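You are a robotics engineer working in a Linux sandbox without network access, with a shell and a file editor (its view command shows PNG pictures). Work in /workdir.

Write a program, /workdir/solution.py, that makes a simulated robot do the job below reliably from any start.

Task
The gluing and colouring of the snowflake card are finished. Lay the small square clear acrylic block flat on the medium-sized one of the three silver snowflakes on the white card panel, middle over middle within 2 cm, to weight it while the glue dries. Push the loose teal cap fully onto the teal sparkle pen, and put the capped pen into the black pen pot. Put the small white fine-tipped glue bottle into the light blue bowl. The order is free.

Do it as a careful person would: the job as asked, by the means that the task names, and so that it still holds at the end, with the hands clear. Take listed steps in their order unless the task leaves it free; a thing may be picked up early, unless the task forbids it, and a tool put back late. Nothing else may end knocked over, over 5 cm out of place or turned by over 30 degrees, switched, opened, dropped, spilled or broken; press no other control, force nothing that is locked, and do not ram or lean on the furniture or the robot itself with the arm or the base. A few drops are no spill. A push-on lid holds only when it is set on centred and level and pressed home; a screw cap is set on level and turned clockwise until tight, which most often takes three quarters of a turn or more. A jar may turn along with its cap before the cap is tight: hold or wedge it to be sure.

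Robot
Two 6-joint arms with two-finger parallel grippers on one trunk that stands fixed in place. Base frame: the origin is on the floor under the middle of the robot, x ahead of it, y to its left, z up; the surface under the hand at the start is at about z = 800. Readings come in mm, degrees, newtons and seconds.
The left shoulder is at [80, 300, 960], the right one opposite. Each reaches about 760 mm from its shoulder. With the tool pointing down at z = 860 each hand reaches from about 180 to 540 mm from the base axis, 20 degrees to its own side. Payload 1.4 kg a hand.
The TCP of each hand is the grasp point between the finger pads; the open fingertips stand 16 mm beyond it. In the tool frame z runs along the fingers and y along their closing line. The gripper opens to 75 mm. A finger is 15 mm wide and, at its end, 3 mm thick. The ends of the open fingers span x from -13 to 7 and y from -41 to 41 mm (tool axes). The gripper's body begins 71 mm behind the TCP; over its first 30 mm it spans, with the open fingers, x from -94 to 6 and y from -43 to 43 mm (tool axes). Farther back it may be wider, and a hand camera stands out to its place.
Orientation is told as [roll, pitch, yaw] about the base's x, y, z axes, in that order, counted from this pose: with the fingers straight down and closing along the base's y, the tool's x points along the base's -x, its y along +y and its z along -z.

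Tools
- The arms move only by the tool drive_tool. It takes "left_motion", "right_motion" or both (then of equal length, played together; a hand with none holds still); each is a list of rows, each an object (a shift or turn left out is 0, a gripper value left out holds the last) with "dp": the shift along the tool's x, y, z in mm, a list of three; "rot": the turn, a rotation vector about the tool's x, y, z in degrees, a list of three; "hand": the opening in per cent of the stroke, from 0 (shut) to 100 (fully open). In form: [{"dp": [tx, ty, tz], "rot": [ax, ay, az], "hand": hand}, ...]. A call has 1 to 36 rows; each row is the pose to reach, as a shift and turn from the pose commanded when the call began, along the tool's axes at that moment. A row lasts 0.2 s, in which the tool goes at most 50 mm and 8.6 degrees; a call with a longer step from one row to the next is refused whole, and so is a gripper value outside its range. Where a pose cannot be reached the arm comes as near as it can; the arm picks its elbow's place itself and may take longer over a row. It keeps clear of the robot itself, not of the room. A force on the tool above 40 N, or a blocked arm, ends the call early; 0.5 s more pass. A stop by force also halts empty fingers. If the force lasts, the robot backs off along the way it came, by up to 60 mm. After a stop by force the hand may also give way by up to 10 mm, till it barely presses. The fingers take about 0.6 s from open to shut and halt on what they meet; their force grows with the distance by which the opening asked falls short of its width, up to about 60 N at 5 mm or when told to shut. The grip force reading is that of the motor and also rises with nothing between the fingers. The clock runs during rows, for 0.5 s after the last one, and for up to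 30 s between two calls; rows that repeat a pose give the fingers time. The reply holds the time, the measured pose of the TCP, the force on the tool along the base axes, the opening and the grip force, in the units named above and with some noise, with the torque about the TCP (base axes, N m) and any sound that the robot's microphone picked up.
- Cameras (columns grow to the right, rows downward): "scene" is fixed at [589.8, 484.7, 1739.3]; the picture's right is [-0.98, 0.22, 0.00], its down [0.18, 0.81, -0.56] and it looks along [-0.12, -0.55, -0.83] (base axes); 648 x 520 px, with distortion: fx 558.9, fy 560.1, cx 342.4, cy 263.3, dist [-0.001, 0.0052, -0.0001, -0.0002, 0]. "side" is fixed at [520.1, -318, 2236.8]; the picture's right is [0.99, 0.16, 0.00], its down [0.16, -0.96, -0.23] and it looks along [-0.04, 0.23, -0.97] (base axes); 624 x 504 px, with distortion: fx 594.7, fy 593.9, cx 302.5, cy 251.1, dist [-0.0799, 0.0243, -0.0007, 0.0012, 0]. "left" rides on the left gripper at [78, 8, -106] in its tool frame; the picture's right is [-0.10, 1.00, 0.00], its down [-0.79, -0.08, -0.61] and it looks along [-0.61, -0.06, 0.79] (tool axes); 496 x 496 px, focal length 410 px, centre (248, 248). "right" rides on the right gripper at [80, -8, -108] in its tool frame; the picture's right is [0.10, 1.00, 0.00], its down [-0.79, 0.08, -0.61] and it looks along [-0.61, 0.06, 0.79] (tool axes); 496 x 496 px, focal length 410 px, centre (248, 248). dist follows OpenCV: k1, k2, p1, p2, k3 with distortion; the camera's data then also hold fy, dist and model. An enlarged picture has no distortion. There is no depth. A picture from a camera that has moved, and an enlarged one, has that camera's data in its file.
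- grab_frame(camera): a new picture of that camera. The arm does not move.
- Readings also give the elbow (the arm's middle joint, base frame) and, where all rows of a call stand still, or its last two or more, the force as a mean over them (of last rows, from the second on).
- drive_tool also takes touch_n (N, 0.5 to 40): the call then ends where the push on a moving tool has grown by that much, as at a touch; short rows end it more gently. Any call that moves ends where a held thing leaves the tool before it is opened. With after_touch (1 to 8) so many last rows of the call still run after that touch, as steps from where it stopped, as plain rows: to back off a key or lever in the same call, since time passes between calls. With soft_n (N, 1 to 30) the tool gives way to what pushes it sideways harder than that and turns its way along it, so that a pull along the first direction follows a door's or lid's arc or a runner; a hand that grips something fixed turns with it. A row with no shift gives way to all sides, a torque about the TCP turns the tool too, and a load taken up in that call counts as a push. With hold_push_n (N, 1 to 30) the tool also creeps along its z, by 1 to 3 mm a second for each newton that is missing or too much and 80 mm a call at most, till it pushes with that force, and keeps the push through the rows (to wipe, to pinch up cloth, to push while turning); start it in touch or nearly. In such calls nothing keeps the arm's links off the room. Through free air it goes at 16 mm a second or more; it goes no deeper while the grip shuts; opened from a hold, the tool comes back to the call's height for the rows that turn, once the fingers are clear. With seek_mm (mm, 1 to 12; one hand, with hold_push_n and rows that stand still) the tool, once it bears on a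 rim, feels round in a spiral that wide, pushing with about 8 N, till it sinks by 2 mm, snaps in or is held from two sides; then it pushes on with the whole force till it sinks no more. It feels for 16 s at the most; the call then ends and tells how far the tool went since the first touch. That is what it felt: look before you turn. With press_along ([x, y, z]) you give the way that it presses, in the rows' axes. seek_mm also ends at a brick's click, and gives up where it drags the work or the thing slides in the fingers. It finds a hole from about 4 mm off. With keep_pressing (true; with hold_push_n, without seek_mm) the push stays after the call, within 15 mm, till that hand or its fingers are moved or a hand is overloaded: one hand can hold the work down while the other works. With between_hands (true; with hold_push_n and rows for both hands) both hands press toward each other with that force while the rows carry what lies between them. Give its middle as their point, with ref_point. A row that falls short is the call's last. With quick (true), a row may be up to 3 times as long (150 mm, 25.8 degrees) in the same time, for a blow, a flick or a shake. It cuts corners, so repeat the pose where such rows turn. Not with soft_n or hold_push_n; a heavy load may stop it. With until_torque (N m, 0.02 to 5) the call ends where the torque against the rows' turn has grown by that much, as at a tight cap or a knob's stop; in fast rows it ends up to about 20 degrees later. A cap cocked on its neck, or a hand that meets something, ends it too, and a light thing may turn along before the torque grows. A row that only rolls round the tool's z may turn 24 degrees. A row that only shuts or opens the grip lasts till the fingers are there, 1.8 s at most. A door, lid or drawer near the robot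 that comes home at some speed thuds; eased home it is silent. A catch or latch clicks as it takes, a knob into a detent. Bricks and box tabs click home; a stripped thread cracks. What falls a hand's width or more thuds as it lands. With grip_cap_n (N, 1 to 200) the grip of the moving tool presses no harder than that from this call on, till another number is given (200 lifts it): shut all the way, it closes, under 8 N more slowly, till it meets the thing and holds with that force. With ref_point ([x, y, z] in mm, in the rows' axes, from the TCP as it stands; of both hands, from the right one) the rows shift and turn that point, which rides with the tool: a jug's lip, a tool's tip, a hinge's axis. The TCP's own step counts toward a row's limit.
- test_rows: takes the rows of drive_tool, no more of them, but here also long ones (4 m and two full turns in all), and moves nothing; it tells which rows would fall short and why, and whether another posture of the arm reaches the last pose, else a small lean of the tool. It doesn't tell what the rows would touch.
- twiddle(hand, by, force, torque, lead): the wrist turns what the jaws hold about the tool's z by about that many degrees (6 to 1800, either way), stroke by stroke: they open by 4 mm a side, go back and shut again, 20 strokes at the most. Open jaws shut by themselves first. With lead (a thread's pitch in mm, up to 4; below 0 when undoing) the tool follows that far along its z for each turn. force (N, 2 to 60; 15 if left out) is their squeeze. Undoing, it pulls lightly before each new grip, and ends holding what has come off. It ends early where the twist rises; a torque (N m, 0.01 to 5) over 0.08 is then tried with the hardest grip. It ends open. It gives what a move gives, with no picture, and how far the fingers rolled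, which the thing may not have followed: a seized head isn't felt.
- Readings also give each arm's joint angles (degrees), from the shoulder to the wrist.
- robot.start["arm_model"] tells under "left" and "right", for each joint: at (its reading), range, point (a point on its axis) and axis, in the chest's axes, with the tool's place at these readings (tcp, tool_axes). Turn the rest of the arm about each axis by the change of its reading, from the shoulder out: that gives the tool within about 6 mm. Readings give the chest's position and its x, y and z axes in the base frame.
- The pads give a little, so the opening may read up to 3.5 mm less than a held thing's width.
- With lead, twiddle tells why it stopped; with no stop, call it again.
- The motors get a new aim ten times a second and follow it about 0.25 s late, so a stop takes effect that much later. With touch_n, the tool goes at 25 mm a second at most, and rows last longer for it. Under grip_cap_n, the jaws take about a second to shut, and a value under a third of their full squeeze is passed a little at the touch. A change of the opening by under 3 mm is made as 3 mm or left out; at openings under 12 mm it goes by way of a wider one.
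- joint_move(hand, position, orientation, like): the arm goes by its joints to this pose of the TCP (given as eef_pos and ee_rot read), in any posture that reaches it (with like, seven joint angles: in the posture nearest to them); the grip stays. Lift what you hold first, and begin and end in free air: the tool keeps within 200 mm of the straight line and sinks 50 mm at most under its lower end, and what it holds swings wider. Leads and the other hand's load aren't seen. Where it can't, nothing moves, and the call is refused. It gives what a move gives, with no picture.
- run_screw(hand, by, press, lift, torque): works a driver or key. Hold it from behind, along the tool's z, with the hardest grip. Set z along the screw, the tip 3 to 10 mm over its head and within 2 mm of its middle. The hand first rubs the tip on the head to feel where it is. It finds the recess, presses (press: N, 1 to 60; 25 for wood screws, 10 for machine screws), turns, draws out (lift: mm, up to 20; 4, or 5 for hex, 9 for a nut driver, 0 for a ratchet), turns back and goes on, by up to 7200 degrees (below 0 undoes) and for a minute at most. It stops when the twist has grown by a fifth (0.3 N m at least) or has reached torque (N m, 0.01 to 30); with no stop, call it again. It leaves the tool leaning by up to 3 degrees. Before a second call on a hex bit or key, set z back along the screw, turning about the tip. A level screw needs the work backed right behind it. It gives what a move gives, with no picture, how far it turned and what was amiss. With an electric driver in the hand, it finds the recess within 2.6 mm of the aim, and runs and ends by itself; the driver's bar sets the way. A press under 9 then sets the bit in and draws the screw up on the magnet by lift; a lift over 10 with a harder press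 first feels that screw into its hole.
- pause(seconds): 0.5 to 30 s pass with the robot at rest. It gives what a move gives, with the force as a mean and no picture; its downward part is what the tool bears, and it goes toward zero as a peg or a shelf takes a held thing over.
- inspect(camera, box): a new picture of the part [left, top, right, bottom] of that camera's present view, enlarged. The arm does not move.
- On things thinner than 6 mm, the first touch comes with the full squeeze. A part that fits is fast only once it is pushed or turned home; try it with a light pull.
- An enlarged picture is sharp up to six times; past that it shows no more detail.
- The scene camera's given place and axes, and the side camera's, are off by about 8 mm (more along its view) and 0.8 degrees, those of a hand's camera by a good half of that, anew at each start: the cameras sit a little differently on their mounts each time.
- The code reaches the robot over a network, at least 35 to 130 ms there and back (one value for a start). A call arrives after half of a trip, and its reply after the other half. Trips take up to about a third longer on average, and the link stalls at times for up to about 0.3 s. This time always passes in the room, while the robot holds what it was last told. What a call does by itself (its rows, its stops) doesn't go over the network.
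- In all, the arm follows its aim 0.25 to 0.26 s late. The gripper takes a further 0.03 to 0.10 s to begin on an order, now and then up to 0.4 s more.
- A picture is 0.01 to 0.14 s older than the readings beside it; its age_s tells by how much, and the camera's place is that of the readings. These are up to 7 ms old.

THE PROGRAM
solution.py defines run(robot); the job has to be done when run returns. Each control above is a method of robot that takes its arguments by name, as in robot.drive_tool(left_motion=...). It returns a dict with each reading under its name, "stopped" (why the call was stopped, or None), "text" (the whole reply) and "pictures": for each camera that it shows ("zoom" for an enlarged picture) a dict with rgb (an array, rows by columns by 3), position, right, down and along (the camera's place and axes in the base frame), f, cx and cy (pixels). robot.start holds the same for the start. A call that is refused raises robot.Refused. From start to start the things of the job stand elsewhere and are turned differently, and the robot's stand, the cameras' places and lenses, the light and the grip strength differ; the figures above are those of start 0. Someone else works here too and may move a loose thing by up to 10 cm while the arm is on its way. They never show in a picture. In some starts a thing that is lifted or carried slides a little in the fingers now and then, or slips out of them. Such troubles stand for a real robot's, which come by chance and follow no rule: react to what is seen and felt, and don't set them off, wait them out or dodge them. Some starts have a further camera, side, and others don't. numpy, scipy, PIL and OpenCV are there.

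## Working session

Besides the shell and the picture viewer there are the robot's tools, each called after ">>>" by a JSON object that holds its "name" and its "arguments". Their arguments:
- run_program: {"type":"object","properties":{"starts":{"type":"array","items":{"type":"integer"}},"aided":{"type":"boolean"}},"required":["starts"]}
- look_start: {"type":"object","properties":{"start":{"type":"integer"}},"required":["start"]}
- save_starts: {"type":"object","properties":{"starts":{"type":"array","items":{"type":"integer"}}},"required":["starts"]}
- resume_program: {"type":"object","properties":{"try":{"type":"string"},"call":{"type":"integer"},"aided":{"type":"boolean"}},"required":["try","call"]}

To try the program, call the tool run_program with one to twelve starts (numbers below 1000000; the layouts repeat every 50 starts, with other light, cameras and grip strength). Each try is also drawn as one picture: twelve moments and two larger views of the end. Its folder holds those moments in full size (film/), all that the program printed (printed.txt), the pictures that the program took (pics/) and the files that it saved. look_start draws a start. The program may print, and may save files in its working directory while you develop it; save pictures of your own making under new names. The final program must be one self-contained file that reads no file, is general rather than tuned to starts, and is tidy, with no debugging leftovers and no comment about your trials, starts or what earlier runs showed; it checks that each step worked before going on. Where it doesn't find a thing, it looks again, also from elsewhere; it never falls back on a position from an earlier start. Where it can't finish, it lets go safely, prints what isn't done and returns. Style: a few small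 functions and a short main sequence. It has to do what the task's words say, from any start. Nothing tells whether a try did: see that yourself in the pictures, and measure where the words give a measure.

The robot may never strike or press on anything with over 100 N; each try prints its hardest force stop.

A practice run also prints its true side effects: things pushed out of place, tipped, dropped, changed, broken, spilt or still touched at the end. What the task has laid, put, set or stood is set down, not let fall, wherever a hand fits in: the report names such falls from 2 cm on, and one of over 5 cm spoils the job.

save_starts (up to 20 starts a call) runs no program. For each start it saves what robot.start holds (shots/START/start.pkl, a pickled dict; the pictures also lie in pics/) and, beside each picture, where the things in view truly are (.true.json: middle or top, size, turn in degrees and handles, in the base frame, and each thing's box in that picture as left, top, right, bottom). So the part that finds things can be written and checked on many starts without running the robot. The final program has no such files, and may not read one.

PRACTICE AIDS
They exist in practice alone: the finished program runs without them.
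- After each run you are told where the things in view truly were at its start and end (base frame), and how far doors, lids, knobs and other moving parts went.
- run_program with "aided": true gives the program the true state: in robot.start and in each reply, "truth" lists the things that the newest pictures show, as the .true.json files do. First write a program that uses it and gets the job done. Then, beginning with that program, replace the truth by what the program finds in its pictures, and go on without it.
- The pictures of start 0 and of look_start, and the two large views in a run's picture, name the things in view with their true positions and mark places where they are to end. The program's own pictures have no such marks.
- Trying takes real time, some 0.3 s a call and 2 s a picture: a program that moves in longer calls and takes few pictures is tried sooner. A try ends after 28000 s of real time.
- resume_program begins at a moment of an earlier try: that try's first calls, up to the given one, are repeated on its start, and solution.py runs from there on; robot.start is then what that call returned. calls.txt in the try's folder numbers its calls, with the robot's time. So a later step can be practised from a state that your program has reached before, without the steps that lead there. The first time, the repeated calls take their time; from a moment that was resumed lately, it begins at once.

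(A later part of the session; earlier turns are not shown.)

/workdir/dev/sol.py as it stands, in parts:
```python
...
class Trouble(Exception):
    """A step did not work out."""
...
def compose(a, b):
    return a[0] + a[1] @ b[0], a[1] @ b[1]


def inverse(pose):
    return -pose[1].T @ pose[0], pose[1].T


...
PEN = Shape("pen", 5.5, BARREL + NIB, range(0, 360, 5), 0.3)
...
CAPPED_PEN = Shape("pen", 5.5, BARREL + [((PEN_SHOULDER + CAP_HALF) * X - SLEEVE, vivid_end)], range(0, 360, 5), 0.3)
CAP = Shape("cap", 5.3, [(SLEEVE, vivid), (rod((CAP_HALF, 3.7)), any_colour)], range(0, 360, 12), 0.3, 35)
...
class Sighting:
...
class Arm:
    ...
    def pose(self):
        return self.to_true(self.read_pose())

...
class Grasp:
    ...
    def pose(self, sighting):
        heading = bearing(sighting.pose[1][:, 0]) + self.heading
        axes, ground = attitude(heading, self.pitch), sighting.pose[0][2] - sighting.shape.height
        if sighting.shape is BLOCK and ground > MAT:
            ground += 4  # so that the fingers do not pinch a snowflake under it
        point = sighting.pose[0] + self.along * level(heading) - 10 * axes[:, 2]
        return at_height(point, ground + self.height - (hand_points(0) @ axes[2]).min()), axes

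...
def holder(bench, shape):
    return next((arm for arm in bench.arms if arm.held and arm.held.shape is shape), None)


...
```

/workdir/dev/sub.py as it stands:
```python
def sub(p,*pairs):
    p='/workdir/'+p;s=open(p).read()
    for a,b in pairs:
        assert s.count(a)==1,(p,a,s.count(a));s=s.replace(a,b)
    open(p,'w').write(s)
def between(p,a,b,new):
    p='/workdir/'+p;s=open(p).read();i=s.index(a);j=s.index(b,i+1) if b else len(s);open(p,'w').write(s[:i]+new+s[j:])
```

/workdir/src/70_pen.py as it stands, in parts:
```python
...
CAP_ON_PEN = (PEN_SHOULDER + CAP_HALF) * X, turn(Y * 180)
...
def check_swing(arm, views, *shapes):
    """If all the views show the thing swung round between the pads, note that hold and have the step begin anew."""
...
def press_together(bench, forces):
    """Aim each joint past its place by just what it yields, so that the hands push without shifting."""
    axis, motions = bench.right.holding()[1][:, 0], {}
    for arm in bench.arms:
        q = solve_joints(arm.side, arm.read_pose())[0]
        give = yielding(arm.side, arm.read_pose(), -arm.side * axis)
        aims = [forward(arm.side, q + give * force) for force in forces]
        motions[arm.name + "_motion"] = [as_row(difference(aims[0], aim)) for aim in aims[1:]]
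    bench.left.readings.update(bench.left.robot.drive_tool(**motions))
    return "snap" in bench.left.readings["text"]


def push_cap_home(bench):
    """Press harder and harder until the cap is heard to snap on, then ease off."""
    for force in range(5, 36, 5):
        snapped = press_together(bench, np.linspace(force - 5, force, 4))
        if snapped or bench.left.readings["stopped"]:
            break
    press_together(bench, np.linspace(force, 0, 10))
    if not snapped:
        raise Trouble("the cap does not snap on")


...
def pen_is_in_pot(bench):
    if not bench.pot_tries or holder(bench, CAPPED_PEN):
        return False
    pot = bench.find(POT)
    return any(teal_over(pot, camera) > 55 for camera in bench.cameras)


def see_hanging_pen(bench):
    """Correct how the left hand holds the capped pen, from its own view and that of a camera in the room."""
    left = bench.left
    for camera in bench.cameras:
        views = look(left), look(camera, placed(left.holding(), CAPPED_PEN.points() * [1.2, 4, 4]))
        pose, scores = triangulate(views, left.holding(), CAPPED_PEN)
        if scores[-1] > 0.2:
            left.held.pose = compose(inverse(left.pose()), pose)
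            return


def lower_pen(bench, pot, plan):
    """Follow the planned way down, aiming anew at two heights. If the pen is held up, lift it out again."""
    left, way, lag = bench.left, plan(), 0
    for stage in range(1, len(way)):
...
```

```bash
cd /workdir; sed 's/array//g; s/  */ /g' runs/081_start250/log.txt
```

```text
start heard ['heard: snap'] ('left', ([0., 0., 0.]), ([0., 0., 0.]), 'F', ([11.1, -1.7, 0.3]), 'T', ([ 13., -12., 1.])) ('right', ([0., 0., 0.]), ([0., 0., 0.]), 'F', ([-13.9, 3.2, -0.2]), 'T', ([-12., 3., -2.])) 10.9
13.5 heard [] ('left', ([0.8, 0.6, 0.8]), ([ 0.3, 0. , -0. ]), 'F', ([ 8. , 1.3, -0.5]), 'T', ([ 9., -14., 1.])) ('right', ([-0.3, -0. , 0.6]), ([-0.2, -0.1, 0.1]), 'F', ([-12.4, 2.8, 0.2]), 'T', ([-15., 2., 1.])) 10.9
12.0 heard [] ('left', ([ 1.2, -0. , 1.5]), ([0.3, 0. , 0.1]), 'F', ([ 9.1, -1.5, -0.1]), 'T', ([ 12., -10., 0.])) ('right', ([-0.1, -0.5, 1.4]), ([-0.3, -0.3, 0. ]), 'F', ([-11. , 3.7, -1.9]), 'T', ([-16., -2., 1.])) 10.9
10.5 heard [] ('left', ([ 1.7, -0.1, 1.2]), ([0.4, 0. , 0.1]), 'F', ([ 9.6, -6.3, 1.2]), 'T', ([13., -7., 3.])) ('right', ([-0.4, -0.7, 0.5]), ([-0.2, -0.2, 0.1]), 'F', ([-9.2, 2.9, -0.6]), 'T', ([-17., 0., -6.])) 10.9
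9.0 heard [] ('left', ([ 2.1, -0.5, 0.1]), ([0.3, 0.1, 0.2]), 'F', ([ 5.8, -2.4, 1.1]), 'T', ([ 17., -13., -2.])) ('right', ([-0.6, -1. , 0.1]), ([-0.3, -0.1, 0. ]), 'F', ([-6.2, 0.1, 0. ]), 'T', ([-15., 3., 3.])) 10.9
7.5 heard [] ('left', ([ 2.5, -0.3, 0.2]), ([0.5, 0.1, 0.2]), 'F', ([ 6.5, -1.8, 1.4]), 'T', ([15., -4., -2.])) ('right', ([-0.6, -0.9, 0.1]), ([-0.3, -0.1, 0.1]), 'F', ([-6.7, 1. , 0.2]), 'T', ([-11., 1., 5.])) 10.9
6.0 heard [] ('left', ([ 2.9, -0.7, -0.4]), ([0.6, 0.1, 0.3]), 'F', ([ 5.7, -2.8, 1.2]), 'T', ([ 19., -12., 0.])) ('right', ([-0.6, -1.2, -0.2]), ([-0.2, -0.1, -0. ]), 'F', ([-3.9, 0.6, -0.5]), 'T', ([-14., 3., 4.])) 10.9
4.5 heard [] ('left', ([ 3.3, -0.3, -0.9]), ([0.7, 0.1, 0.4]), 'F', ([ 3.3, -0.1, 0.8]), 'T', ([ 14., -9., -10.])) ('right', ([-1. , -1.2, -0.6]), ([-0.1, 0. , 0.1]), 'F', ([-3.5, 2.3, -0.1]), 'T', ([-11., 1., 0.])) 10.6
3.0 heard [] ('left', ([ 3.9, 0.1, -1.2]), ([0.5, 0.1, 0.4]), 'F', ([-1. , 4.8, -0.8]), 'T', ([12., -4., 0.])) ('right', ([-1.1, -1.1, -0.4]), ([-0.2, 0. , 0.1]), 'F', ([-2.7, 0.8, 0.1]), 'T', ([-6., 11., 6.])) 10.6
1.5 heard ['heard: pop'] ('left', ([ 5. , -1.3, -0.2]), ([-0.5, -0.1, 0.3]), 'F', ([ 0.4, -1.4, 0.3]), 'T', ([3., 0., 1.])) ('right', ([-1.3, -1.9, -0.3]), ([ 0. , -0. , -0.1]), 'F', ([-1.6, 1.1, 1. ]), 'T', ([-1., 3., 7.])) 10.6
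0.0 heard [] ('left', ([ 6.8, -2.4, -0.7]), ([-0.4, -0. , 0.8]), 'F', ([ 0.4, -3.2, 1.3]), 'T', ([ 0., -1., -2.])) ('right', ([-2.3, -3.4, -0.5]), ([ 0.1, -0. , -0.4]), 'F', ([-1.1, 3.3, 1.1]), 'T', ([-5., -3., -2.])) 10.6
-1.5 heard [] ('left', ([11.2, -3.4, -1.3]), ([-0.9, -0.2, 1.2]), 'F', ([ 0.3, -0.2, -0.3]), 'T', ([-2., 0., 1.])) ('right', ([-3.8, -5.2, -0.4]), ([ 0.2, -0. , -0.6]), 'F', ([-0.6, 1.9, 0.5]), 'T', ([2., 2., 2.])) 10.6
-3.0 heard [] ('left', ([15.9, -2.8, -1.7]), ([-0.9, -0.4, 1.5]), 'F', ([-6.3, 8.4, -2.9]), 'T', ([1., 6., 1.])) ('right', ([-4.6, -5.6, -2.3]), ([ 0.6, 0.4, -0.5]), 'F', ([0.2, 1.3, 0.4]), 'T', ([ 0., -9., -1.])) 10.6
-4.5 heard [] ('left', ([20. , -4.1, -1.4]), ([-1.3, -0.7, 2.1]), 'F', ([-0.6, 0.4, -0.7]), 'T', ([2., 6., 1.])) ('right', ([-6.1, -6.8, -2.3]), ([ 0.6, 0.4, -0.6]), 'F', ([ 1.3, -0.7, -1.1]), 'T', ([-4., 1., 1.])) 10.6
-6.0 heard [] ('left', ([25.1, -6.6, -5.2]), ([-1.5, -0.8, 2.8]), 'F', ([ 1. , -1.4, 0.2]), 'T', ([-3., 3., 2.])) ('right', ([-7.5, -7.9, -2.5]), ([ 0.6, 0.4, -0.8]), 'F', ([ 1.9, -2.2, -1.8]), 'T', ([0., 2., 1.])) 10.6
```

```bash
cd /workdir; python3 - <<'E'
import sys; sys.path.insert(0,'dev')
from sub import sub
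sub('src/70_pen.py',
('''    """Aim each joint past its place by just what it yields, so that the hands push without shifting."""''',
 '''    """Aim each joint past its place by just what it yields, so that the hands push without shifting. Gives the reply."""'''),
('''    return "snap" in bench.left.readings["text"]
''','''    return bench.left.readings["text"]
'''),
('''    """Press harder and harder until the cap is heard to snap on, then ease off."""
''','''    """Press harder and harder until the cap is heard to snap on. A light push stays, lest a twist pop it off."""
'''),
('''        snapped = press_together(bench, np.linspace(force - 5, force, 4))
''','''        snapped = "snap" in press_together(bench, np.linspace(force - 5, force, 4))
'''),
('''    press_together(bench, np.linspace(force, 0, 10))
    if not snapped:
''','''    popped = "pop" in press_together(bench, np.linspace(force, 5 * snapped, 10))
    if popped or not snapped:
'''),
('''    if not bench.pot_tries or holder(bench, CAPPED_PEN):''','''    if bench.pen is PEN or not bench.pot_tries or holder(bench, CAPPED_PEN):'''),
('''            left.held.pose = compose(inverse(left.pose()), pose)
            return
''','''            left.held.pose = compose(inverse(left.pose()), pose)
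            return
    if max(scores) < 0.12:
        check_swing(left, views, CAPPED_PEN)
        bench.pen, left.held = PEN, Sighting(CAP, compose(left.held.pose, CAP_ON_PEN))
        raise Trouble("the pen has dropped out of its cap")
'''))
sub('src/70_pen.py',('''    """Aim each joint past its place by just what it yields, so that the hands push without shifting. Gives the reply."""''',
'''    """Aim each joint past its place by just what it yields, so that the hands push without shifting."""'''))
E
awk '$2>380' runs/077_start253/calls.txt | tr '\n' ';' | cut -c1-1500; ls runs/077_start253/pics | tail -12
```

```text
264 381.1 s drive_tool;265 382.1 s drive_tool;266 383.3 s drive_tool;267 384.0 s drive_tool;268 385.8 s drive_tool;269 385.9 s grab_frame;270 386.8 s drive_tool;271 388.2 s drive_tool;272 388.2 s inspect;273 396.2 s drive_tool;274 398.0 s drive_tool;275 399.1 s drive_tool;276 399.1 s grab_frame;277 405.3 s drive_tool;278 406.1 s drive_tool;279 407.4 s drive_tool;280 409.0 s drive_tool;281 410.6 s drive_tool;282 411.5 s drive_tool;283 412.6 s drive_tool;284 414.1 s drive_tool;285 421.7 s drive_tool;286 422.4 s drive_tool;287 422.5 s inspect;288 422.7 s inspect;289 422.9 s inspect;290 423.1 s inspect;291 423.4 s inspect;292 423.6 s inspect;293 423.8 s inspect;294 424.1 s inspect;295 424.3 s inspect;296 424.6 s inspect;297 425.4 s inspect;298 427.2 s pause;299 428.1 s drive_tool;300 429.1 s drive_tool;301 429.1 s inspect;302 429.3 s inspect;303 433.4 s drive_tool;304 438.8 s drive_tool;305 439.5 s drive_tool;306 439.6 s grab_frame;307 441.0 s drive_tool;308 442.2 s drive_tool;309 443.3 s drive_tool;310 444.3 s drive_tool;311 445.5 s drive_tool;312 446.3 s drive_tool;313 447.0 s drive_tool;314 448.8 s drive_tool;315 448.9 s grab_frame;316 449.9 s drive_tool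;317 451.3 s drive_tool;318 451.4 s inspect;319 456.7 s drive_tool;320 457.7 s drive_tool;321 457.7 s grab_frame;322 459.2 s drive_tool;323 460.2 s drive_tool;324 461.2 s drive_tool;325 462.3 s drive_tool;326 463.5 s drive_tool;327 464.6 s drive_tool;328 465.8 s drive_tool;329 466.8 s drive_tool;330 467.7 s drive_tool;331 468.7
351_zoom.json
351_zoom.png
354_left.json
354_left.png
366_left.json
366_left.png
372_zoom.json
372_zoom.png
373_zoom.json
373_zoom.png
376_zoom.json
376_zoom.png
```

```bash
cd /workdir && ls && cat dev/build.sh && wc -l src/*.py && cat src/60_handling.py
```

```text
__pycache__
dev
pics
runs
shots
solution.py
src
start0
v
#!/bin/bash
# build.sh [extra]: concatenates the parts (plus a dev main) into solution.py
cd /workdir; cat src/[0-9]*.py > dev/sol.py; cp dev/sol.py solution.py
[ -n "$1" ] && cat dev/devlog.py dev/$1 >> solution.py
python3 -m py_compile solution.py
python3 dev/lint.py solution.py
   27 src/00_head.py
  110 src/10_geometry.py
  159 src/20_pictures.py
  226 src/25_things.py
  283 src/30_arm.py
   75 src/40_calib.py
  156 src/50_bench.py
  295 src/60_handling.py
  308 src/70_pen.py
   43 src/80_main.py
 1682 total
# ---------------------------------------------------------------- picking up and setting down

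@dataclass
class Grasp:
    """A way to take a thing, told in the thing's own frame."""
    arm: Arm
    heading: float
    pitch: float
    along: float  # from the thing's origin to the fingertips, along the hand's heading
    merit: float = 0.0
    height: float = 1.5  # of the hand's lowest point over what the thing lies on

    def pose(self, sighting):
        heading = bearing(sighting.pose[1][:, 0]) + self.heading
        axes, ground = attitude(heading, self.pitch), sighting.pose[0][2] - sighting.shape.height
        if sighting.shape is BLOCK and ground > MAT:
            ground += 4  # so that the fingers do not pinch a snowflake under it
        point = sighting.pose[0] + self.along * level(heading) - 10 * axes[:, 2]
        return at_height(point, ground + self.height - (hand_points(0) @ axes[2]).min()), axes

    def hover(self, sighting):
        """The pose from which the hand's camera looks down on it as steeply as it can with all of it in view."""
        pose = nudge(self.pose(sighting), np.r_[-85 * Z, 0, 0, 0])
        points = placed(inverse(pose), placed(sighting.pose, sighting.shape.points())) - self.arm.mount[0]
        return nudge(pose, np.r_[X * (points[:, 0] + 0.22 * points[:, 2]).max(), 0, 0, 0])


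def gape_for(shape):
    return min(shape.width() + 24, FULL_OPENING)


def best_grasp(bench, sighting, grasps):
    """Of the grasps within reach, the one with the most merit and room, or None, after its rating."""
    posts, gape, rated = bench.posts(sighting.shape.name), gape_for(sighting.shape), []
    for grasp in grasps:
        arm, pose, hover = grasp.arm, grasp.pose(sighting), grasp.hover(sighting)
        room = min(arm.room(p) for p in (pose, hover, shifted(pose, 40 * Z)))
        if room > 3:
            gap = min(arm.clearance(pose, posts, gape), arm.clearance(shifted(pose, 40 * Z), posts, gape),
                      arm.clearance(hover, posts, FULL_OPENING))
            if gap > -8:
                rated.append((grasp.merit + min(room, 12) + min(gap, 30) + 3 * min(gap, 8), grasp))
    return max(rated, key=lambda option: option[0], default=(-999, None))


def confirm(bench, arm, before):
    """Look at a thing again from close by. It is Trouble if it is not where it was seen.

    A tilted thing seems shifted from here, so a place at which it was found twice over is believed.
    """
    view, shape = look(arm), before.shape
    now = refine(view, match(view, shape, before.pose, 24, 1.5, range(-15, 16, 5) if len(shape.turns) > 1 else [0])[0])
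    if now.score > 0.07 and np.linalg.norm(now.pose[0] - before.pose[0]) < 14:
        return now
    if bench.doubts(before) and before.score + now.score > 2 * shape.enough:
        return before
    bench.doubted.append(before)
    raise Trouble(f"the {shape.name} is no longer where it was seen")


def take_hold(arm, thing, force):
    """Shut the fingers on a thing and note how it lies between them: centred, and square to them."""
    arm.grip(0, force)
    if not -5 < arm.opening() - thing.shape.width() < 4:
        raise Trouble(f"the {arm.name} hand misses the {thing.shape.name}")
    place, axes = compose(inverse(arm.pose()), thing.pose)
    side = axes[:, 0] if abs(axes[1, 0]) < 0.7 else axes[:, 1]
    arm.held = Sighting(thing.shape, (place * [1, 0, 1], turn_onto(side, side * [1, 0, 1]) @ axes))


def lift(bench, sighting, grasp):
    """Look at a thing again from close by, grip it and lift it. Gives the arm."""
    arm = grasp.arm
    if arm.held:
        empty_hands(bench)
    arm.partner.park(bench.posts())
    arm.grip(FULL_OPENING)
    arm.travel(grasp.hover(sighting), bench.posts())
    closer = confirm(bench, arm, sighting)
    bench.doubted.append(sighting)
    pose = grasp.pose(closer)
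    arm.grip(gape_for(sighting.shape))
    arm.slide(shifted(pose, 35 * Z), (0.5, 1))
    arm.slide(pose, (0.4, 0.8, 1), speed=40)
    arm.settle(pose, within=1.5, tries=2)
    take_hold(arm, closer, sighting.shape.squeeze)
    arm.as_gripped = look(arm)
    del bench.seen[sighting.shape.name], bench.doubted[-1]
    arm.slide(shifted(pose, 40 * Z), (0.4, 1), speed=50)
    return arm


def has_slid(arm):
    """Whether the edges that a thing had when it was gripped are gone from their place in the hand's picture."""
    views = arm.as_gripped, look(arm)
    pixels = views[1].project(placed(arm.holding(), arm.held.shape.points())).astype(int).clip(3, 492)
    (left, top), (right, bottom) = pixels.min(axis=0), pixels.max(axis=0)
    then, now = (edge_field(np.log(view.picture["rgb"] + 8.0, dtype=np.float32)) for view in views)
    then, now = then[top:bottom, left:right], now[top - 3:bottom + 3, left - 3:right + 3]
    return cv2.matchTemplate(now, then, cv2.TM_CCORR).max() < 0.43 * (then**2).sum()


def pick_up(bench, sighting, grasps):
    """Lift a thing in the best of these ways. If it lies too far or badly for all, it is first moved to the middle."""
    grasp = best_grasp(bench, sighting, grasps)[1]
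    if grasp:
        return lift(bench, sighting, grasp)
    shape, others = sighting.shape, []
    period, length = min(shape.turns.stop, 180), np.ptp(shape.points()[:, 0])
    for arm, heading, pitch, part in product(bench.arms, range(0, 360, 10), (37, 42, 50, 60, 75, 90),
                                             (-0.35, -0.2, 0, 0.25)):
        skew = min(heading % period, -heading % period)
        if skew <= 30:
            merit = pitch / 10 - skew / 2 - 40 * abs(part) - 40 * bool(arm.held)
            others.append(Grasp(arm, heading, pitch, part * length, merit))
    grasp = best_grasp(bench, sighting, others)[1]
    if not grasp:
        raise Trouble(f"no hand can get at the {shape.name}")
    set_down(bench, lift(bench, sighting, grasp), grasps)
    raise Trouble(f"the {shape.name} had to be moved first")


def let_go(arm, back, extra=12):
    """Open just enough and draw the fingers away by that shift."""
    arm.release(extra)
    arm.slide(shifted(arm.pose(), back), (0.3, 1))


def resting(arm):
    """The hand's pitch at which what it holds comes down squarely on the table, and the TCP's height then."""
    points = np.vstack([hand_points(0), placed(arm.held.pose, arm.held.shape.points())])

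    def awkwardness(pitch):
        up = attitude(0, pitch)[2]
        slope = arm.held.pose[1][:, 0] @ up
        return arm.held.pose[0] @ up - (points @ up).min() + 40 * abs(slope) * np.sqrt(1.001 - slope**2)

    pitch = min(range(36, 114), key=awkwardness)
    return pitch, TABLE + 1 - (points @ attitude(0, pitch)[2]).min()


def set_down(bench, arm, grasps=()):
    """Lay what a hand holds on the bare table before the mat, where there is room and one of these grasps will work."""
    (pitch, height), held = resting(arm), arm.held

    def merit(pose):
        room = min(arm.room(pose), arm.room(shifted(pose, 40 * Z)), 10)
        gap = min(arm.clearance(pose, bench.posts(), FULL_OPENING), 40)
        place, axes = compose(pose, held.pose)
        lying = Sighting(held.shape, on_table(held.shape, place, bearing(axes[:, 0])))
        regrasp = best_grasp(bench, lying, grasps if room > 3 and gap > 5 else ())[0]
        return regrasp + 5 * room + gap - (abs(place[1]) + place[0]) / 8

    pose = max(((at_height((bench.mat[0] - MAT_HALF[0] - x, y), height), attitude(heading, pitch))
                for x, y, heading in product((90, 130, 170), range(-120, 121, 40), range(-90, 91, 20))), key=merit)
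    arm.partner.park(bench.posts())
    arm.travel(shifted(pose, 40 * Z), bench.posts())
    arm.slide(pose, (0.5, 0.85, 1), speed=30)
    let_go(arm, 50 * Z)
    bench.seen[held.shape.name] = Sighting(held.shape, on_table(held.shape, compose(pose, held.pose)[0]), 1.0)
    bench.find(held.shape)


def empty_hands(bench):
    """Lay down what the hands hold. A pen that is held by its end is first passed to the other hand."""
    for arm in bench.arms:
        if arm.held and resting(arm)[1] > TABLE + 60:
            with suppress(Trouble):
                pass_pen(bench, arm, ACROSS_FINGERS[arm.partner.name])
                arm = arm.partner
        if arm.held:
            set_down(bench, arm)


def holder(bench, shape):
    return next((arm for arm in bench.arms if arm.held and arm.held.shape is shape), None)


# ---------------------------------------------------------------- the glue

def pick_up_glue(bench):
    grasps = [Grasp(bench.right, heading, pitch, 0, -abs(pitch - 65) / 4 - heading / 30, 3)
              for heading, pitch in product((0, 180), range(45, 91, 5))]
    return pick_up(bench, bench.find(BOTTLE), grasps)


def glue_is_in(bowl, camera):
    guess = at_height(bowl.pose[0], TABLE + 25), np.eye(3)
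    view = look(camera, None if isinstance(camera, Arm) else patch(guess[0], 80, 80))
    return match(view, BOTTLE, guess, 20, 1.5, BOTTLE.turns)[0].score > 0.09


def put_glue_in_bowl(bench):
    bowl = bench.find(BOWL)
    if not holder(bench, BOTTLE) and BOTTLE.name not in bench.seen and any(glue_is_in(bowl, c) for c in bench.cameras):
        return
    arm = holder(bench, BOTTLE) or pick_up_glue(bench)
    bed, nozzle_up = at_height(bowl.pose[0], TABLE + 29), turn(Y * -16)
    options = [arm.carrying((bed - 2 * level(heading), turn(Z * heading) @ nozzle_up)) for heading in range(0, 360, 10)]
    posts = bench.posts(BOWL.name)
    pose = max(options, key=lambda p: min(arm.room(p), arm.room(shifted(p, 55 * Z)), arm.clearance(p, posts), 40))
    arm.travel(shifted(pose, 55 * Z), bench.posts())
    pose = shifted(pose, confirm(bench, arm, bowl).pose[0] - bowl.pose[0])
    arm.slide(pose, (0.5, 0.85, 1), speed=40)
    let_go(arm, 60 * Z)
    if not glue_is_in(confirm(bench, arm, bowl), arm):
        raise Trouble("the glue bottle is not seen in the bowl")


# ---------------------------------------------------------------- the block

def block_on_flake(bench, arm, held):
    """The hand's pose that sets the block, so held, down on the snowflake, after what that pose is worth.

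    At the end of the arm's reach the hand comes in flatter and the block is laid a little short.
    Its lowest edge stays just clear of the snowflake, which it would otherwise lever up.
    """
    ahead, options = bearing(bench.flake - [60, 300 * arm.side, 0]), []
    pitch, corners = np.degrees(np.arcsin(-held[1][2, 2])), placed(held, BLOCK.points())
    for short, tilt in product(range(0, 16, 3), range(0, 21, 2)):
        up = attitude(0, pitch - tilt)[2]
        lowest = min((hand_points(48) @ up).min(), (corners @ up).min() - 4)
        drop = (corners @ up).min() - lowest
        for swing in (0, -15, 15, -30, 30):
            axes = attitude(ahead + swing, pitch - tilt)
            pose = at_height(bench.flake - short * level(ahead) - axes @ held[0], CARD + 2.5 - lowest), axes
            if drop > 30 or (room := arm.room(pose)) < 2:
                break
            gap = min(arm.clearance(pose, bench.posts(BLOCK.name), FULL_OPENING), 25)
            options.append((gap + min(room, 10) / 2 - short**2 / 8 - tilt - 2 * drop - abs(swing) / 10, pose))
            if gap == 25:
                break
    return max(options, key=lambda option: option[0], default=(-999, None))


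def pick_up_block(bench):
    block, grasps = bench.find(BLOCK), []
    if block.shape is STANDING_BLOCK:
        from_the_side = [Grasp(arm, heading, 37, 0, height=25) for arm, heading in product(bench.arms, (0, 180))]
        set_down(bench, pick_up(bench, block, from_the_side))
        raise Trouble("the block had to be laid flat first")
    for arm, pitch, along in product(bench.arms, (42, 46, 52, 60), (-20, -14, -7, 0)):
        held = compose(inverse(Grasp(arm, 0, pitch, along).pose(block)), block.pose)
        merit = block_on_flake(bench, arm, held)[0] + along / 3 + pitch / 5
        grasps += [Grasp(arm, heading, pitch, along, merit) for heading in range(0, 360, 90) if merit > -500]
    if not grasps:
        raise Trouble("the snowflake is out of reach")
    return pick_up(bench, block, grasps)


def follow_flake(bench):
    """Note it if the card has been moved. Close by, a fainter match will do, as the block may cover a part."""
    flake, score = find_flake(look(bench.cameras[0], patch(bench.flake, 150, 150)), bench.flake, 135)
    moved = np.linalg.norm(flake - bench.flake)
    if moved > 6 and score > 0.043 + min(moved, 80) / 2500:
        bench.flake = flake


def check_block(bench, laid):
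    """See that the block lies still on the middle of the snowflake. Only a clear view settles that it does not."""
    follow_flake(bench)
    around, goal = patch(laid[0], 80, 80), bench.flake + BLOCK.height * Z
    for camera in bench.lookouts(bench.flake):
        view = look(camera, around)
        block = refine(view, refine(view, match(view, BLOCK, laid, 30, 1.5, range(-20, 21, 5))[0]))
        if block.score > BLOCK.enough:
            bench.pause(8)
            later = bench.seen[BLOCK.name] = refine(look(camera, around), block)
            if np.linalg.norm(later.pose[0] - goal) < 19 and np.linalg.norm(later.pose[0] - block.pose[0]) < 7:
                return
            if later.score > 2 * BLOCK.enough:
                break
    raise Trouble("the block is not seen at rest in the middle of the snowflake")


def lay_block_on_flake(bench):
    follow_flake(bench)
    arm = holder(bench, BLOCK) or pick_up_block(bench)
    follow_flake(bench)
    pose = block_on_flake(bench, arm, arm.held.pose)[1]
    if pose is None:
        raise Trouble("the snowflake is out of reach")
    arm.travel(shifted(pose, 40 * Z - 20 * level(bearing(pose[1][:, 2]))), bench.posts())
    if bench.regrips < 2 and has_slid(arm):
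        bench.regrips += 1
        set_down(bench, arm)
        raise Trouble("the block had slid in the fingers")
    arm.sink(pose)
    laid = at_height(arm.holding()[0], CARD + BLOCK.height), turn(Z * bearing(arm.holding()[1][:, 0]))
    arm.release(16)
    arm.hoist(70)
    bench.park()
    check_block(bench, laid)
```

```bash
cd /workdir && cat src/70_pen.py
```

```text
# ---------------------------------------------------------------- the pen and its cap

def pen_hold(along, angle):
    """The pen's pose in a hand that grips it at this point of its length, turned by this angle between the pads."""
    axes = turn(Y * angle)
    return PADS - along * axes[:, 0], axes


BY_BUTT, BY_CAP = pen_hold(-32, -82), pen_hold(66, 119)
ACROSS_FINGERS = {"left": pen_hold(20, 180), "right": pen_hold(-20, 0)}
CAP_ON_PEN = (PEN_SHOULDER + CAP_HALF) * X, turn(Y * 180)
NIB_LENGTH = PEN_TIP - PEN_SHOULDER
PEN_GAPE, RUN_UP = 36, 68


def backed(pose, away):
    return nudge(pose, np.r_[away, 0, 0, 0])


def hold_options(arm, held, pen, away):
    """The hand's poses, rolled round the pen, that hold it at this pose and can go back by away."""
    for roll in range(0, 360, 15):
        pose = compose(nudge(pen, np.r_[0, 0, 0, X * roll]), inverse(held))
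        q, room = solve_joints(arm.side, pose)
        if room > 8 and solve_joints(arm.side, backed(pose, away))[1] > 8:
            across = unit(np.cross(pen[1][:, 0], compose(pose, arm.mount)[0] - pen[0]))
            strain = max(abs(q[4] - 90) - (60 if arm.name == "left" else 35), 0)
            yield min(room, 20) / 2 - strain / 3 + 2 * np.cross(across, pen[1][:, 0])[2], pose, across


def meeting(bench, holds, aways, openings):
    """Poses in which both hands have the pen, each by its hold, and their cameras see it from two sides."""
    posts, pairs = bench.posts(), []
    for x, y, z, heading in product((0, 40), (-80, -40, 0, 40), (980, 1030, 1080), (50, 60, 70, 85)):
        pen = np.array([max(bench.mat[0] - 312, 400) + x, y, z]), turn(Z * heading)
        options = [list(hold_options(arm, held, pen, away)) for arm, held, away in zip(bench.arms, holds, aways)]
        pairs += [(a[0] + b[0] - 20 * (a[2] @ b[2]) ** 2 - z / 50, a[1], b[1]) for a, b in product(*options)]
    for _, *poses in sorted(pairs, key=lambda pair: -pair[0]):
        hands = [placed(pose, hand_points(opening)) for pose, opening in zip(poses, openings)]
        stops = [(arm, backed(pose, away * t)) for arm, pose, away in zip(bench.arms, poses, aways) for t in (0, 1)]
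        free = (arm.clearance(pose, posts) > 25 and arm.room(pose) > 6 for arm, pose in stops)
        if cdist(*hands).min() > 12 and all(free):
            return poses
    raise Trouble("the hands find no room to meet")


def pick_up_pen(bench):
    ways = [*product([0], range(70, 111, 10), (10, 25)), *product([180], (42, 50, 60, 70, 80, 90), (-20, -30))]
    grasps = [Grasp(bench.left, heading, pitch, along, -abs(pitch - 80) / 5) for heading, pitch, along in ways]
    pick_up(bench, bench.find(bench.pen), grasps)


def check_swing(arm, views, *shapes):
    """If all the views show the thing swung round between the pads, note that hold and have the step begin anew."""
    swings = [(PADS - turn(Y * angle) @ PADS, turn(Y * angle)) for angle in (-30, -20, -10, 10, 20, 30)]
    fits = [triangulate(views, compose(compose(arm.pose(), swing), arm.held.pose), *shapes) for swing in swings]
    pose, scores = max(fits, key=lambda fit: min(fit[1]))
    if min(scores) > 0.22:
        arm.held.pose = compose(inverse(arm.pose()), pose)
        raise Trouble(f"the {arm.held.shape.name} has swung round in the {arm.name} hand")


def see_hold(arm, views, *shapes):
    """Correct how a hand holds the pen or its cap from views of it."""
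    pose, scores = triangulate(views, arm.holding(), *shapes)
    if max(scores) < 0.22:
        check_swing(arm, views, *shapes)
    held = compose(inverse(arm.pose()), pose)
    if max(scores) < 0.1 or np.linalg.norm(placed(inverse(held), PADS)[1:]) > 15:
        raise Trouble(f"the {arm.held.shape.name} is not seen in the {arm.name} hand")
    arm.held.pose = held


def pass_pen(bench, giver, hold):
    """The other hand takes the pen, by this hold. The right hand is always the one nearer to the butt."""
    taker, order = giver.partner, slice(None, None, giver.side)
    poses = meeting(bench, (giver.held.pose, hold)[order], (-60 * Z, -80 * Z)[order], (PEN_WIDTH, PEN_GAPE)[order])
    giving, taking = poses[order]
    giver.travel(giving, bench.posts())
    taker.grip(PEN_GAPE)
    taker.travel(backed(taking, -80 * Z), bench.posts())
    see_hold(giver, (look(giver), look(taker)), giver.held.shape)
    taking = in_line(compose(taking, hold), giver.holding(), hold)
    taker.slide(taking, (0.4, 0.8, 1), speed=50)
    taker.settle(taking)
    take_hold(taker, Sighting(giver.held.shape, giver.holding()), 200 if hold is BY_BUTT else CAP.squeeze)
    let_go(giver, -60 * giving[1][:, 2], extra=25)
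    bench.park()


def in_line(present, wanted, held):
    """The hand's pose that takes a round thing, so held, from its present pose onto the wanted one's axis."""
    return compose((wanted[0], turn_onto(present[1][:, 0], wanted[1][:, 0]) @ present[1]), inverse(held))


def pick_up_cap(bench):
    """A standing cap has its mouth down. Of a lying one, the hand's camera sees the nearer end."""
    left, cap = bench.left, bench.find(CAP)
    if cap.shape is STANDING_CAP:
        ways = product(range(-90, 91, 10), (50, 56, 61, 70))
        pick_up(bench, cap, [Grasp(left, heading, pitch, 0, -abs(pitch - 61) / 2, 24) for heading, pitch in ways])
        left.held = Sighting(CAP, nudge(left.held.pose, np.r_[0, 0, 0, Y * 90]))
    else:
        ways = product((0, 180), (80, 85, 90))
        pick_up(bench, cap, [Grasp(left, heading, pitch, 0, -pitch / 5) for heading, pitch in ways])
        holds = left.held.pose, nudge(left.held.pose, np.r_[0, 0, 0, Y * 180])
        far, near = sorted(holds, key=lambda held: held[1][0, 0])
        score, = triangulate([look(left)], compose(left.pose(), near), MOUTH)[1]
        left.held.pose = near if score > MOUTH.enough else far


def cap_offset(bench):
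    """The way from the cap's seat on the pen to its mouth."""
    return placed(bench.left.holding(), CAP_HALF * X) - placed(bench.right.holding(), PEN_SHOULDER * X)


def see_pen_and_cap(bench):
    """The right camera sees the cap's mouth until the nib is there. So does the left, of a cap across its fingers."""
    left, right = bench.arms
    views, crosswise = (look(right), look(left)), abs(left.held.pose[1][2, 0]) < 0.5
    if np.linalg.norm(cap_offset(bench)) > NIB_LENGTH + 5:
        see_hold(left, views, MOUTH, MOUTH if crosswise else CAP)
    elif not crosswise:
        see_hold(left, views[1:], CAP)
    see_hold(right, views, PEN_POINT)


def face_pen_and_cap(bench):
    left, right = bench.arms
    holds = compose(left.held.pose, inverse(CAP_ON_PEN)), right.held.pose
    aways = 10 * holds[0][1][:, 0], -RUN_UP * holds[1][1][:, 0]
    poses = meeting(bench, holds, aways, (PEN_WIDTH, PEN_WIDTH))
    left.travel(poses[0], bench.posts())
    right.travel(backed(poses[1], aways[1]), bench.posts())


def thread_pen_into_cap(bench):
    """Steer the nib into the cap by eye. The hand keeps creeping on, as its joints lag anew at each reversal."""
    left, right = bench.arms
    for _ in range(70):
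        if np.linalg.norm(cap_offset(bench)) < NIB_LENGTH + 20:
            see_pen_and_cap(bench)
        offset, axis = cap_offset(bench), right.holding()[1][:, 0]
        gap = offset @ axis
        aside = offset - gap * axis
        miss = np.linalg.norm(aside)
        if gap < NIB_LENGTH + 3 and miss > (3.2 if gap > NIB_LENGTH - 4 else 7):
            right.shift((gap - RUN_UP) * axis)
            seat = compose(left.holding(), inverse(CAP_ON_PEN))
            right.step(in_line(right.holding(), backed(seat, -RUN_UP * X), right.held.pose))
        elif gap < 4:
            return
        else:
            right.shift(0.7 * aside + min(gap - 1, np.interp(miss, (1.5, 4), (4.5, 2))) * axis)
    raise Trouble("the nib does not go into the cap")


def press_together(bench, forces):
    """Aim each joint past its place by just what it yields, so that the hands push without shifting."""
    axis, motions = bench.right.holding()[1][:, 0], {}
    for arm in bench.arms:
        q = solve_joints(arm.side, arm.read_pose())[0]
        give = yielding(arm.side, arm.read_pose(), -arm.side * axis)
        aims = [forward(arm.side, q + give * force) for force in forces]
        motions[arm.name + "_motion"] = [as_row(difference(aims[0], aim)) for aim in aims[1:]]
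    bench.left.readings.update(bench.left.robot.drive_tool(**motions))
    return bench.left.readings["text"]


def push_cap_home(bench):
    """Press harder and harder until the cap is heard to snap on. A light push stays, lest a twist pop it off."""
    for force in range(5, 36, 5):
        snapped = "snap" in press_together(bench, np.linspace(force - 5, force, 4))
        if snapped or bench.left.readings["stopped"]:
            break
    popped = "pop" in press_together(bench, np.linspace(force, 5 * snapped, 10))
    if popped or not snapped:
        raise Trouble("the cap does not snap on")


def hangs_from_fingers(arm):
    return bool(arm.held) and arm.held.shape is CAPPED_PEN and arm.held.pose[1][:, 0] @ BY_CAP[1][:, 0] > 0.93


def cap_pen(bench):
    """Cap the pen between the hands. The left hand keeps it if its hold suits the pot, else the right."""
    left, right = bench.arms
    face_pen_and_cap(bench)
    axis = right.holding()[1][:, 0]
    try:
        thread_pen_into_cap(bench)
        push_cap_home(bench)
    except Trouble:
        right.shift(-RUN_UP * axis)
        raise
    with suppress(Trouble):
        see_pen_and_cap(bench)
    bench.pen = right.held.shape = CAPPED_PEN
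    left.held = Sighting(CAPPED_PEN, compose(inverse(left.pose()), right.holding()))
    done = right if hangs_from_fingers(left) else left
    let_go(done, -70 * done.pose()[1][:, 2], extra=25)
    done.park(bench.posts())


def way_into_pot(arm, floor, free, heading):
    """Poses that lower the pen, each leaning it back only as far as the arm's reach needs, and what the way costs."""
    hinge, way, cost = level(bearing(floor - [60, 300 * arm.side, 0]) - 90), [], 0
    for height in np.linspace(200, 8, 13):
        butt = floor + height * Z + np.interp(height, (8, 56), (5, 11)) * free
        for lean in range(0, 31, 2):
            axes = turn(hinge * lean) @ turn(Z * heading) @ turn(Y * -90)
            pose = arm.carrying((butt - PEN_BUTT * axes[:, 0], axes))
            if arm.room(pose) > 6:
                break
        else:
            return np.inf, None
        way.append(pose)
        cost += lean / 8
    return cost + 12 * abs(pose[1][:, 1] @ free) + abs(solve_joints(arm.side, pose)[0][4] - 90) / 6, way


def teal_over(pot, camera):
    """The area of teal that a camera sees over the pot's rim."""
    view = look(camera, placed(pot.pose, post((-20, 70), (70, 70))))
    middle = pot.pose[0] + 25 * Z
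    return vivid(view.sample(patch(middle, 55, 1.0, view.pose[1][:, 0], view.pose[1][:, 1]))[0]).sum()


def pen_is_in_pot(bench):
    if bench.pen is PEN or not bench.pot_tries or holder(bench, CAPPED_PEN):
        return False
    pot = bench.find(POT)
    return any(teal_over(pot, camera) > 55 for camera in bench.cameras)


def see_hanging_pen(bench):
    """Correct how the left hand holds the capped pen, from its own view and that of a camera in the room."""
    left = bench.left
    for camera in bench.cameras:
        views = look(left), look(camera, placed(left.holding(), CAPPED_PEN.points() * [1.2, 4, 4]))
        pose, scores = triangulate(views, left.holding(), CAPPED_PEN)
        if scores[-1] > 0.2:
            left.held.pose = compose(inverse(left.pose()), pose)
            return
    if max(scores) < 0.12:
        check_swing(left, views, CAPPED_PEN)
        bench.pen, left.held = PEN, Sighting(CAP, compose(left.held.pose, CAP_ON_PEN))
        raise Trouble("the pen has dropped out of its cap")


def lower_pen(bench, pot, plan):
    """Follow the planned way down, aiming anew at two heights. If the pen is held up, lift it out again."""
    left, way, lag = bench.left, plan(), 0
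    for stage in range(1, len(way)):
        try:
            if stage in (1, 4):
                see_hanging_pen(bench)
                way = plan() or way
            if stage in (4, len(way) - 1):
                bench.check_in_place(pot)
            left.step(way[stage], speed=40)
            earlier, lag = lag, left.pose()[0][2] - way[stage][0][2]
            if lag + min(earlier, 0) > 13:
                left.shift((lag + max(earlier, 0) + 8) * Z)
                raise Trouble("the pen is held up in the pot")
        except Trouble:
            for pose in way[max(stage - 2, 0)::-1]:
                left.step(pose)
            raise


def put_pen_in_pot(bench):
    """Lower the pen butt first into the free middle of the pot, past the thick marker that stands near it."""
    left, pot = bench.left, bench.find(POT)
    floor = at_height(pot.pose[0], MAT)
    view = look(bench.cameras[0], placed(pot.pose, post((-20, 50), (60, 50))))
    marker = match(view, MARKER, on_table(MARKER, floor), 22, 1.0, [0])[0]
    free = level(bearing(floor - marker.pose[0]) + (0, 50, -50)[bench.pot_tries % 3]) * (marker.score > MARKER.enough)
    heading = min(range(0, 360, 10), key=lambda heading: way_into_pot(left, floor, free, heading)[0])
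    way = way_into_pot(left, floor, free, heading)[1]
    if not way:
        raise Trouble("the pen pot is out of reach")
    left.travel(way[0], bench.posts())
    bench.pot_tries += 1
    lower_pen(bench, pot, lambda: way_into_pot(left, floor, free, heading)[1])
    let_go(left, 70 * Z, extra=6)
    if not pen_is_in_pot(bench):
        raise Trouble("the pen is not seen in the pot")


def cap_and_pot_pen(bench):
    left, right = bench.arms
    if pen_is_in_pot(bench):
        return
    if not hangs_from_fingers(left) and not right.held:
        if not holder(bench, bench.pen):
            empty_hands(bench)
            pick_up_pen(bench)
        pass_pen(bench, left, BY_BUTT)
    if bench.pen is PEN:
        if not left.held:
            pick_up_cap(bench)
        cap_pen(bench)
    if right.held:
        pass_pen(bench, right, BY_CAP)
    put_pen_in_pot(bench)
```

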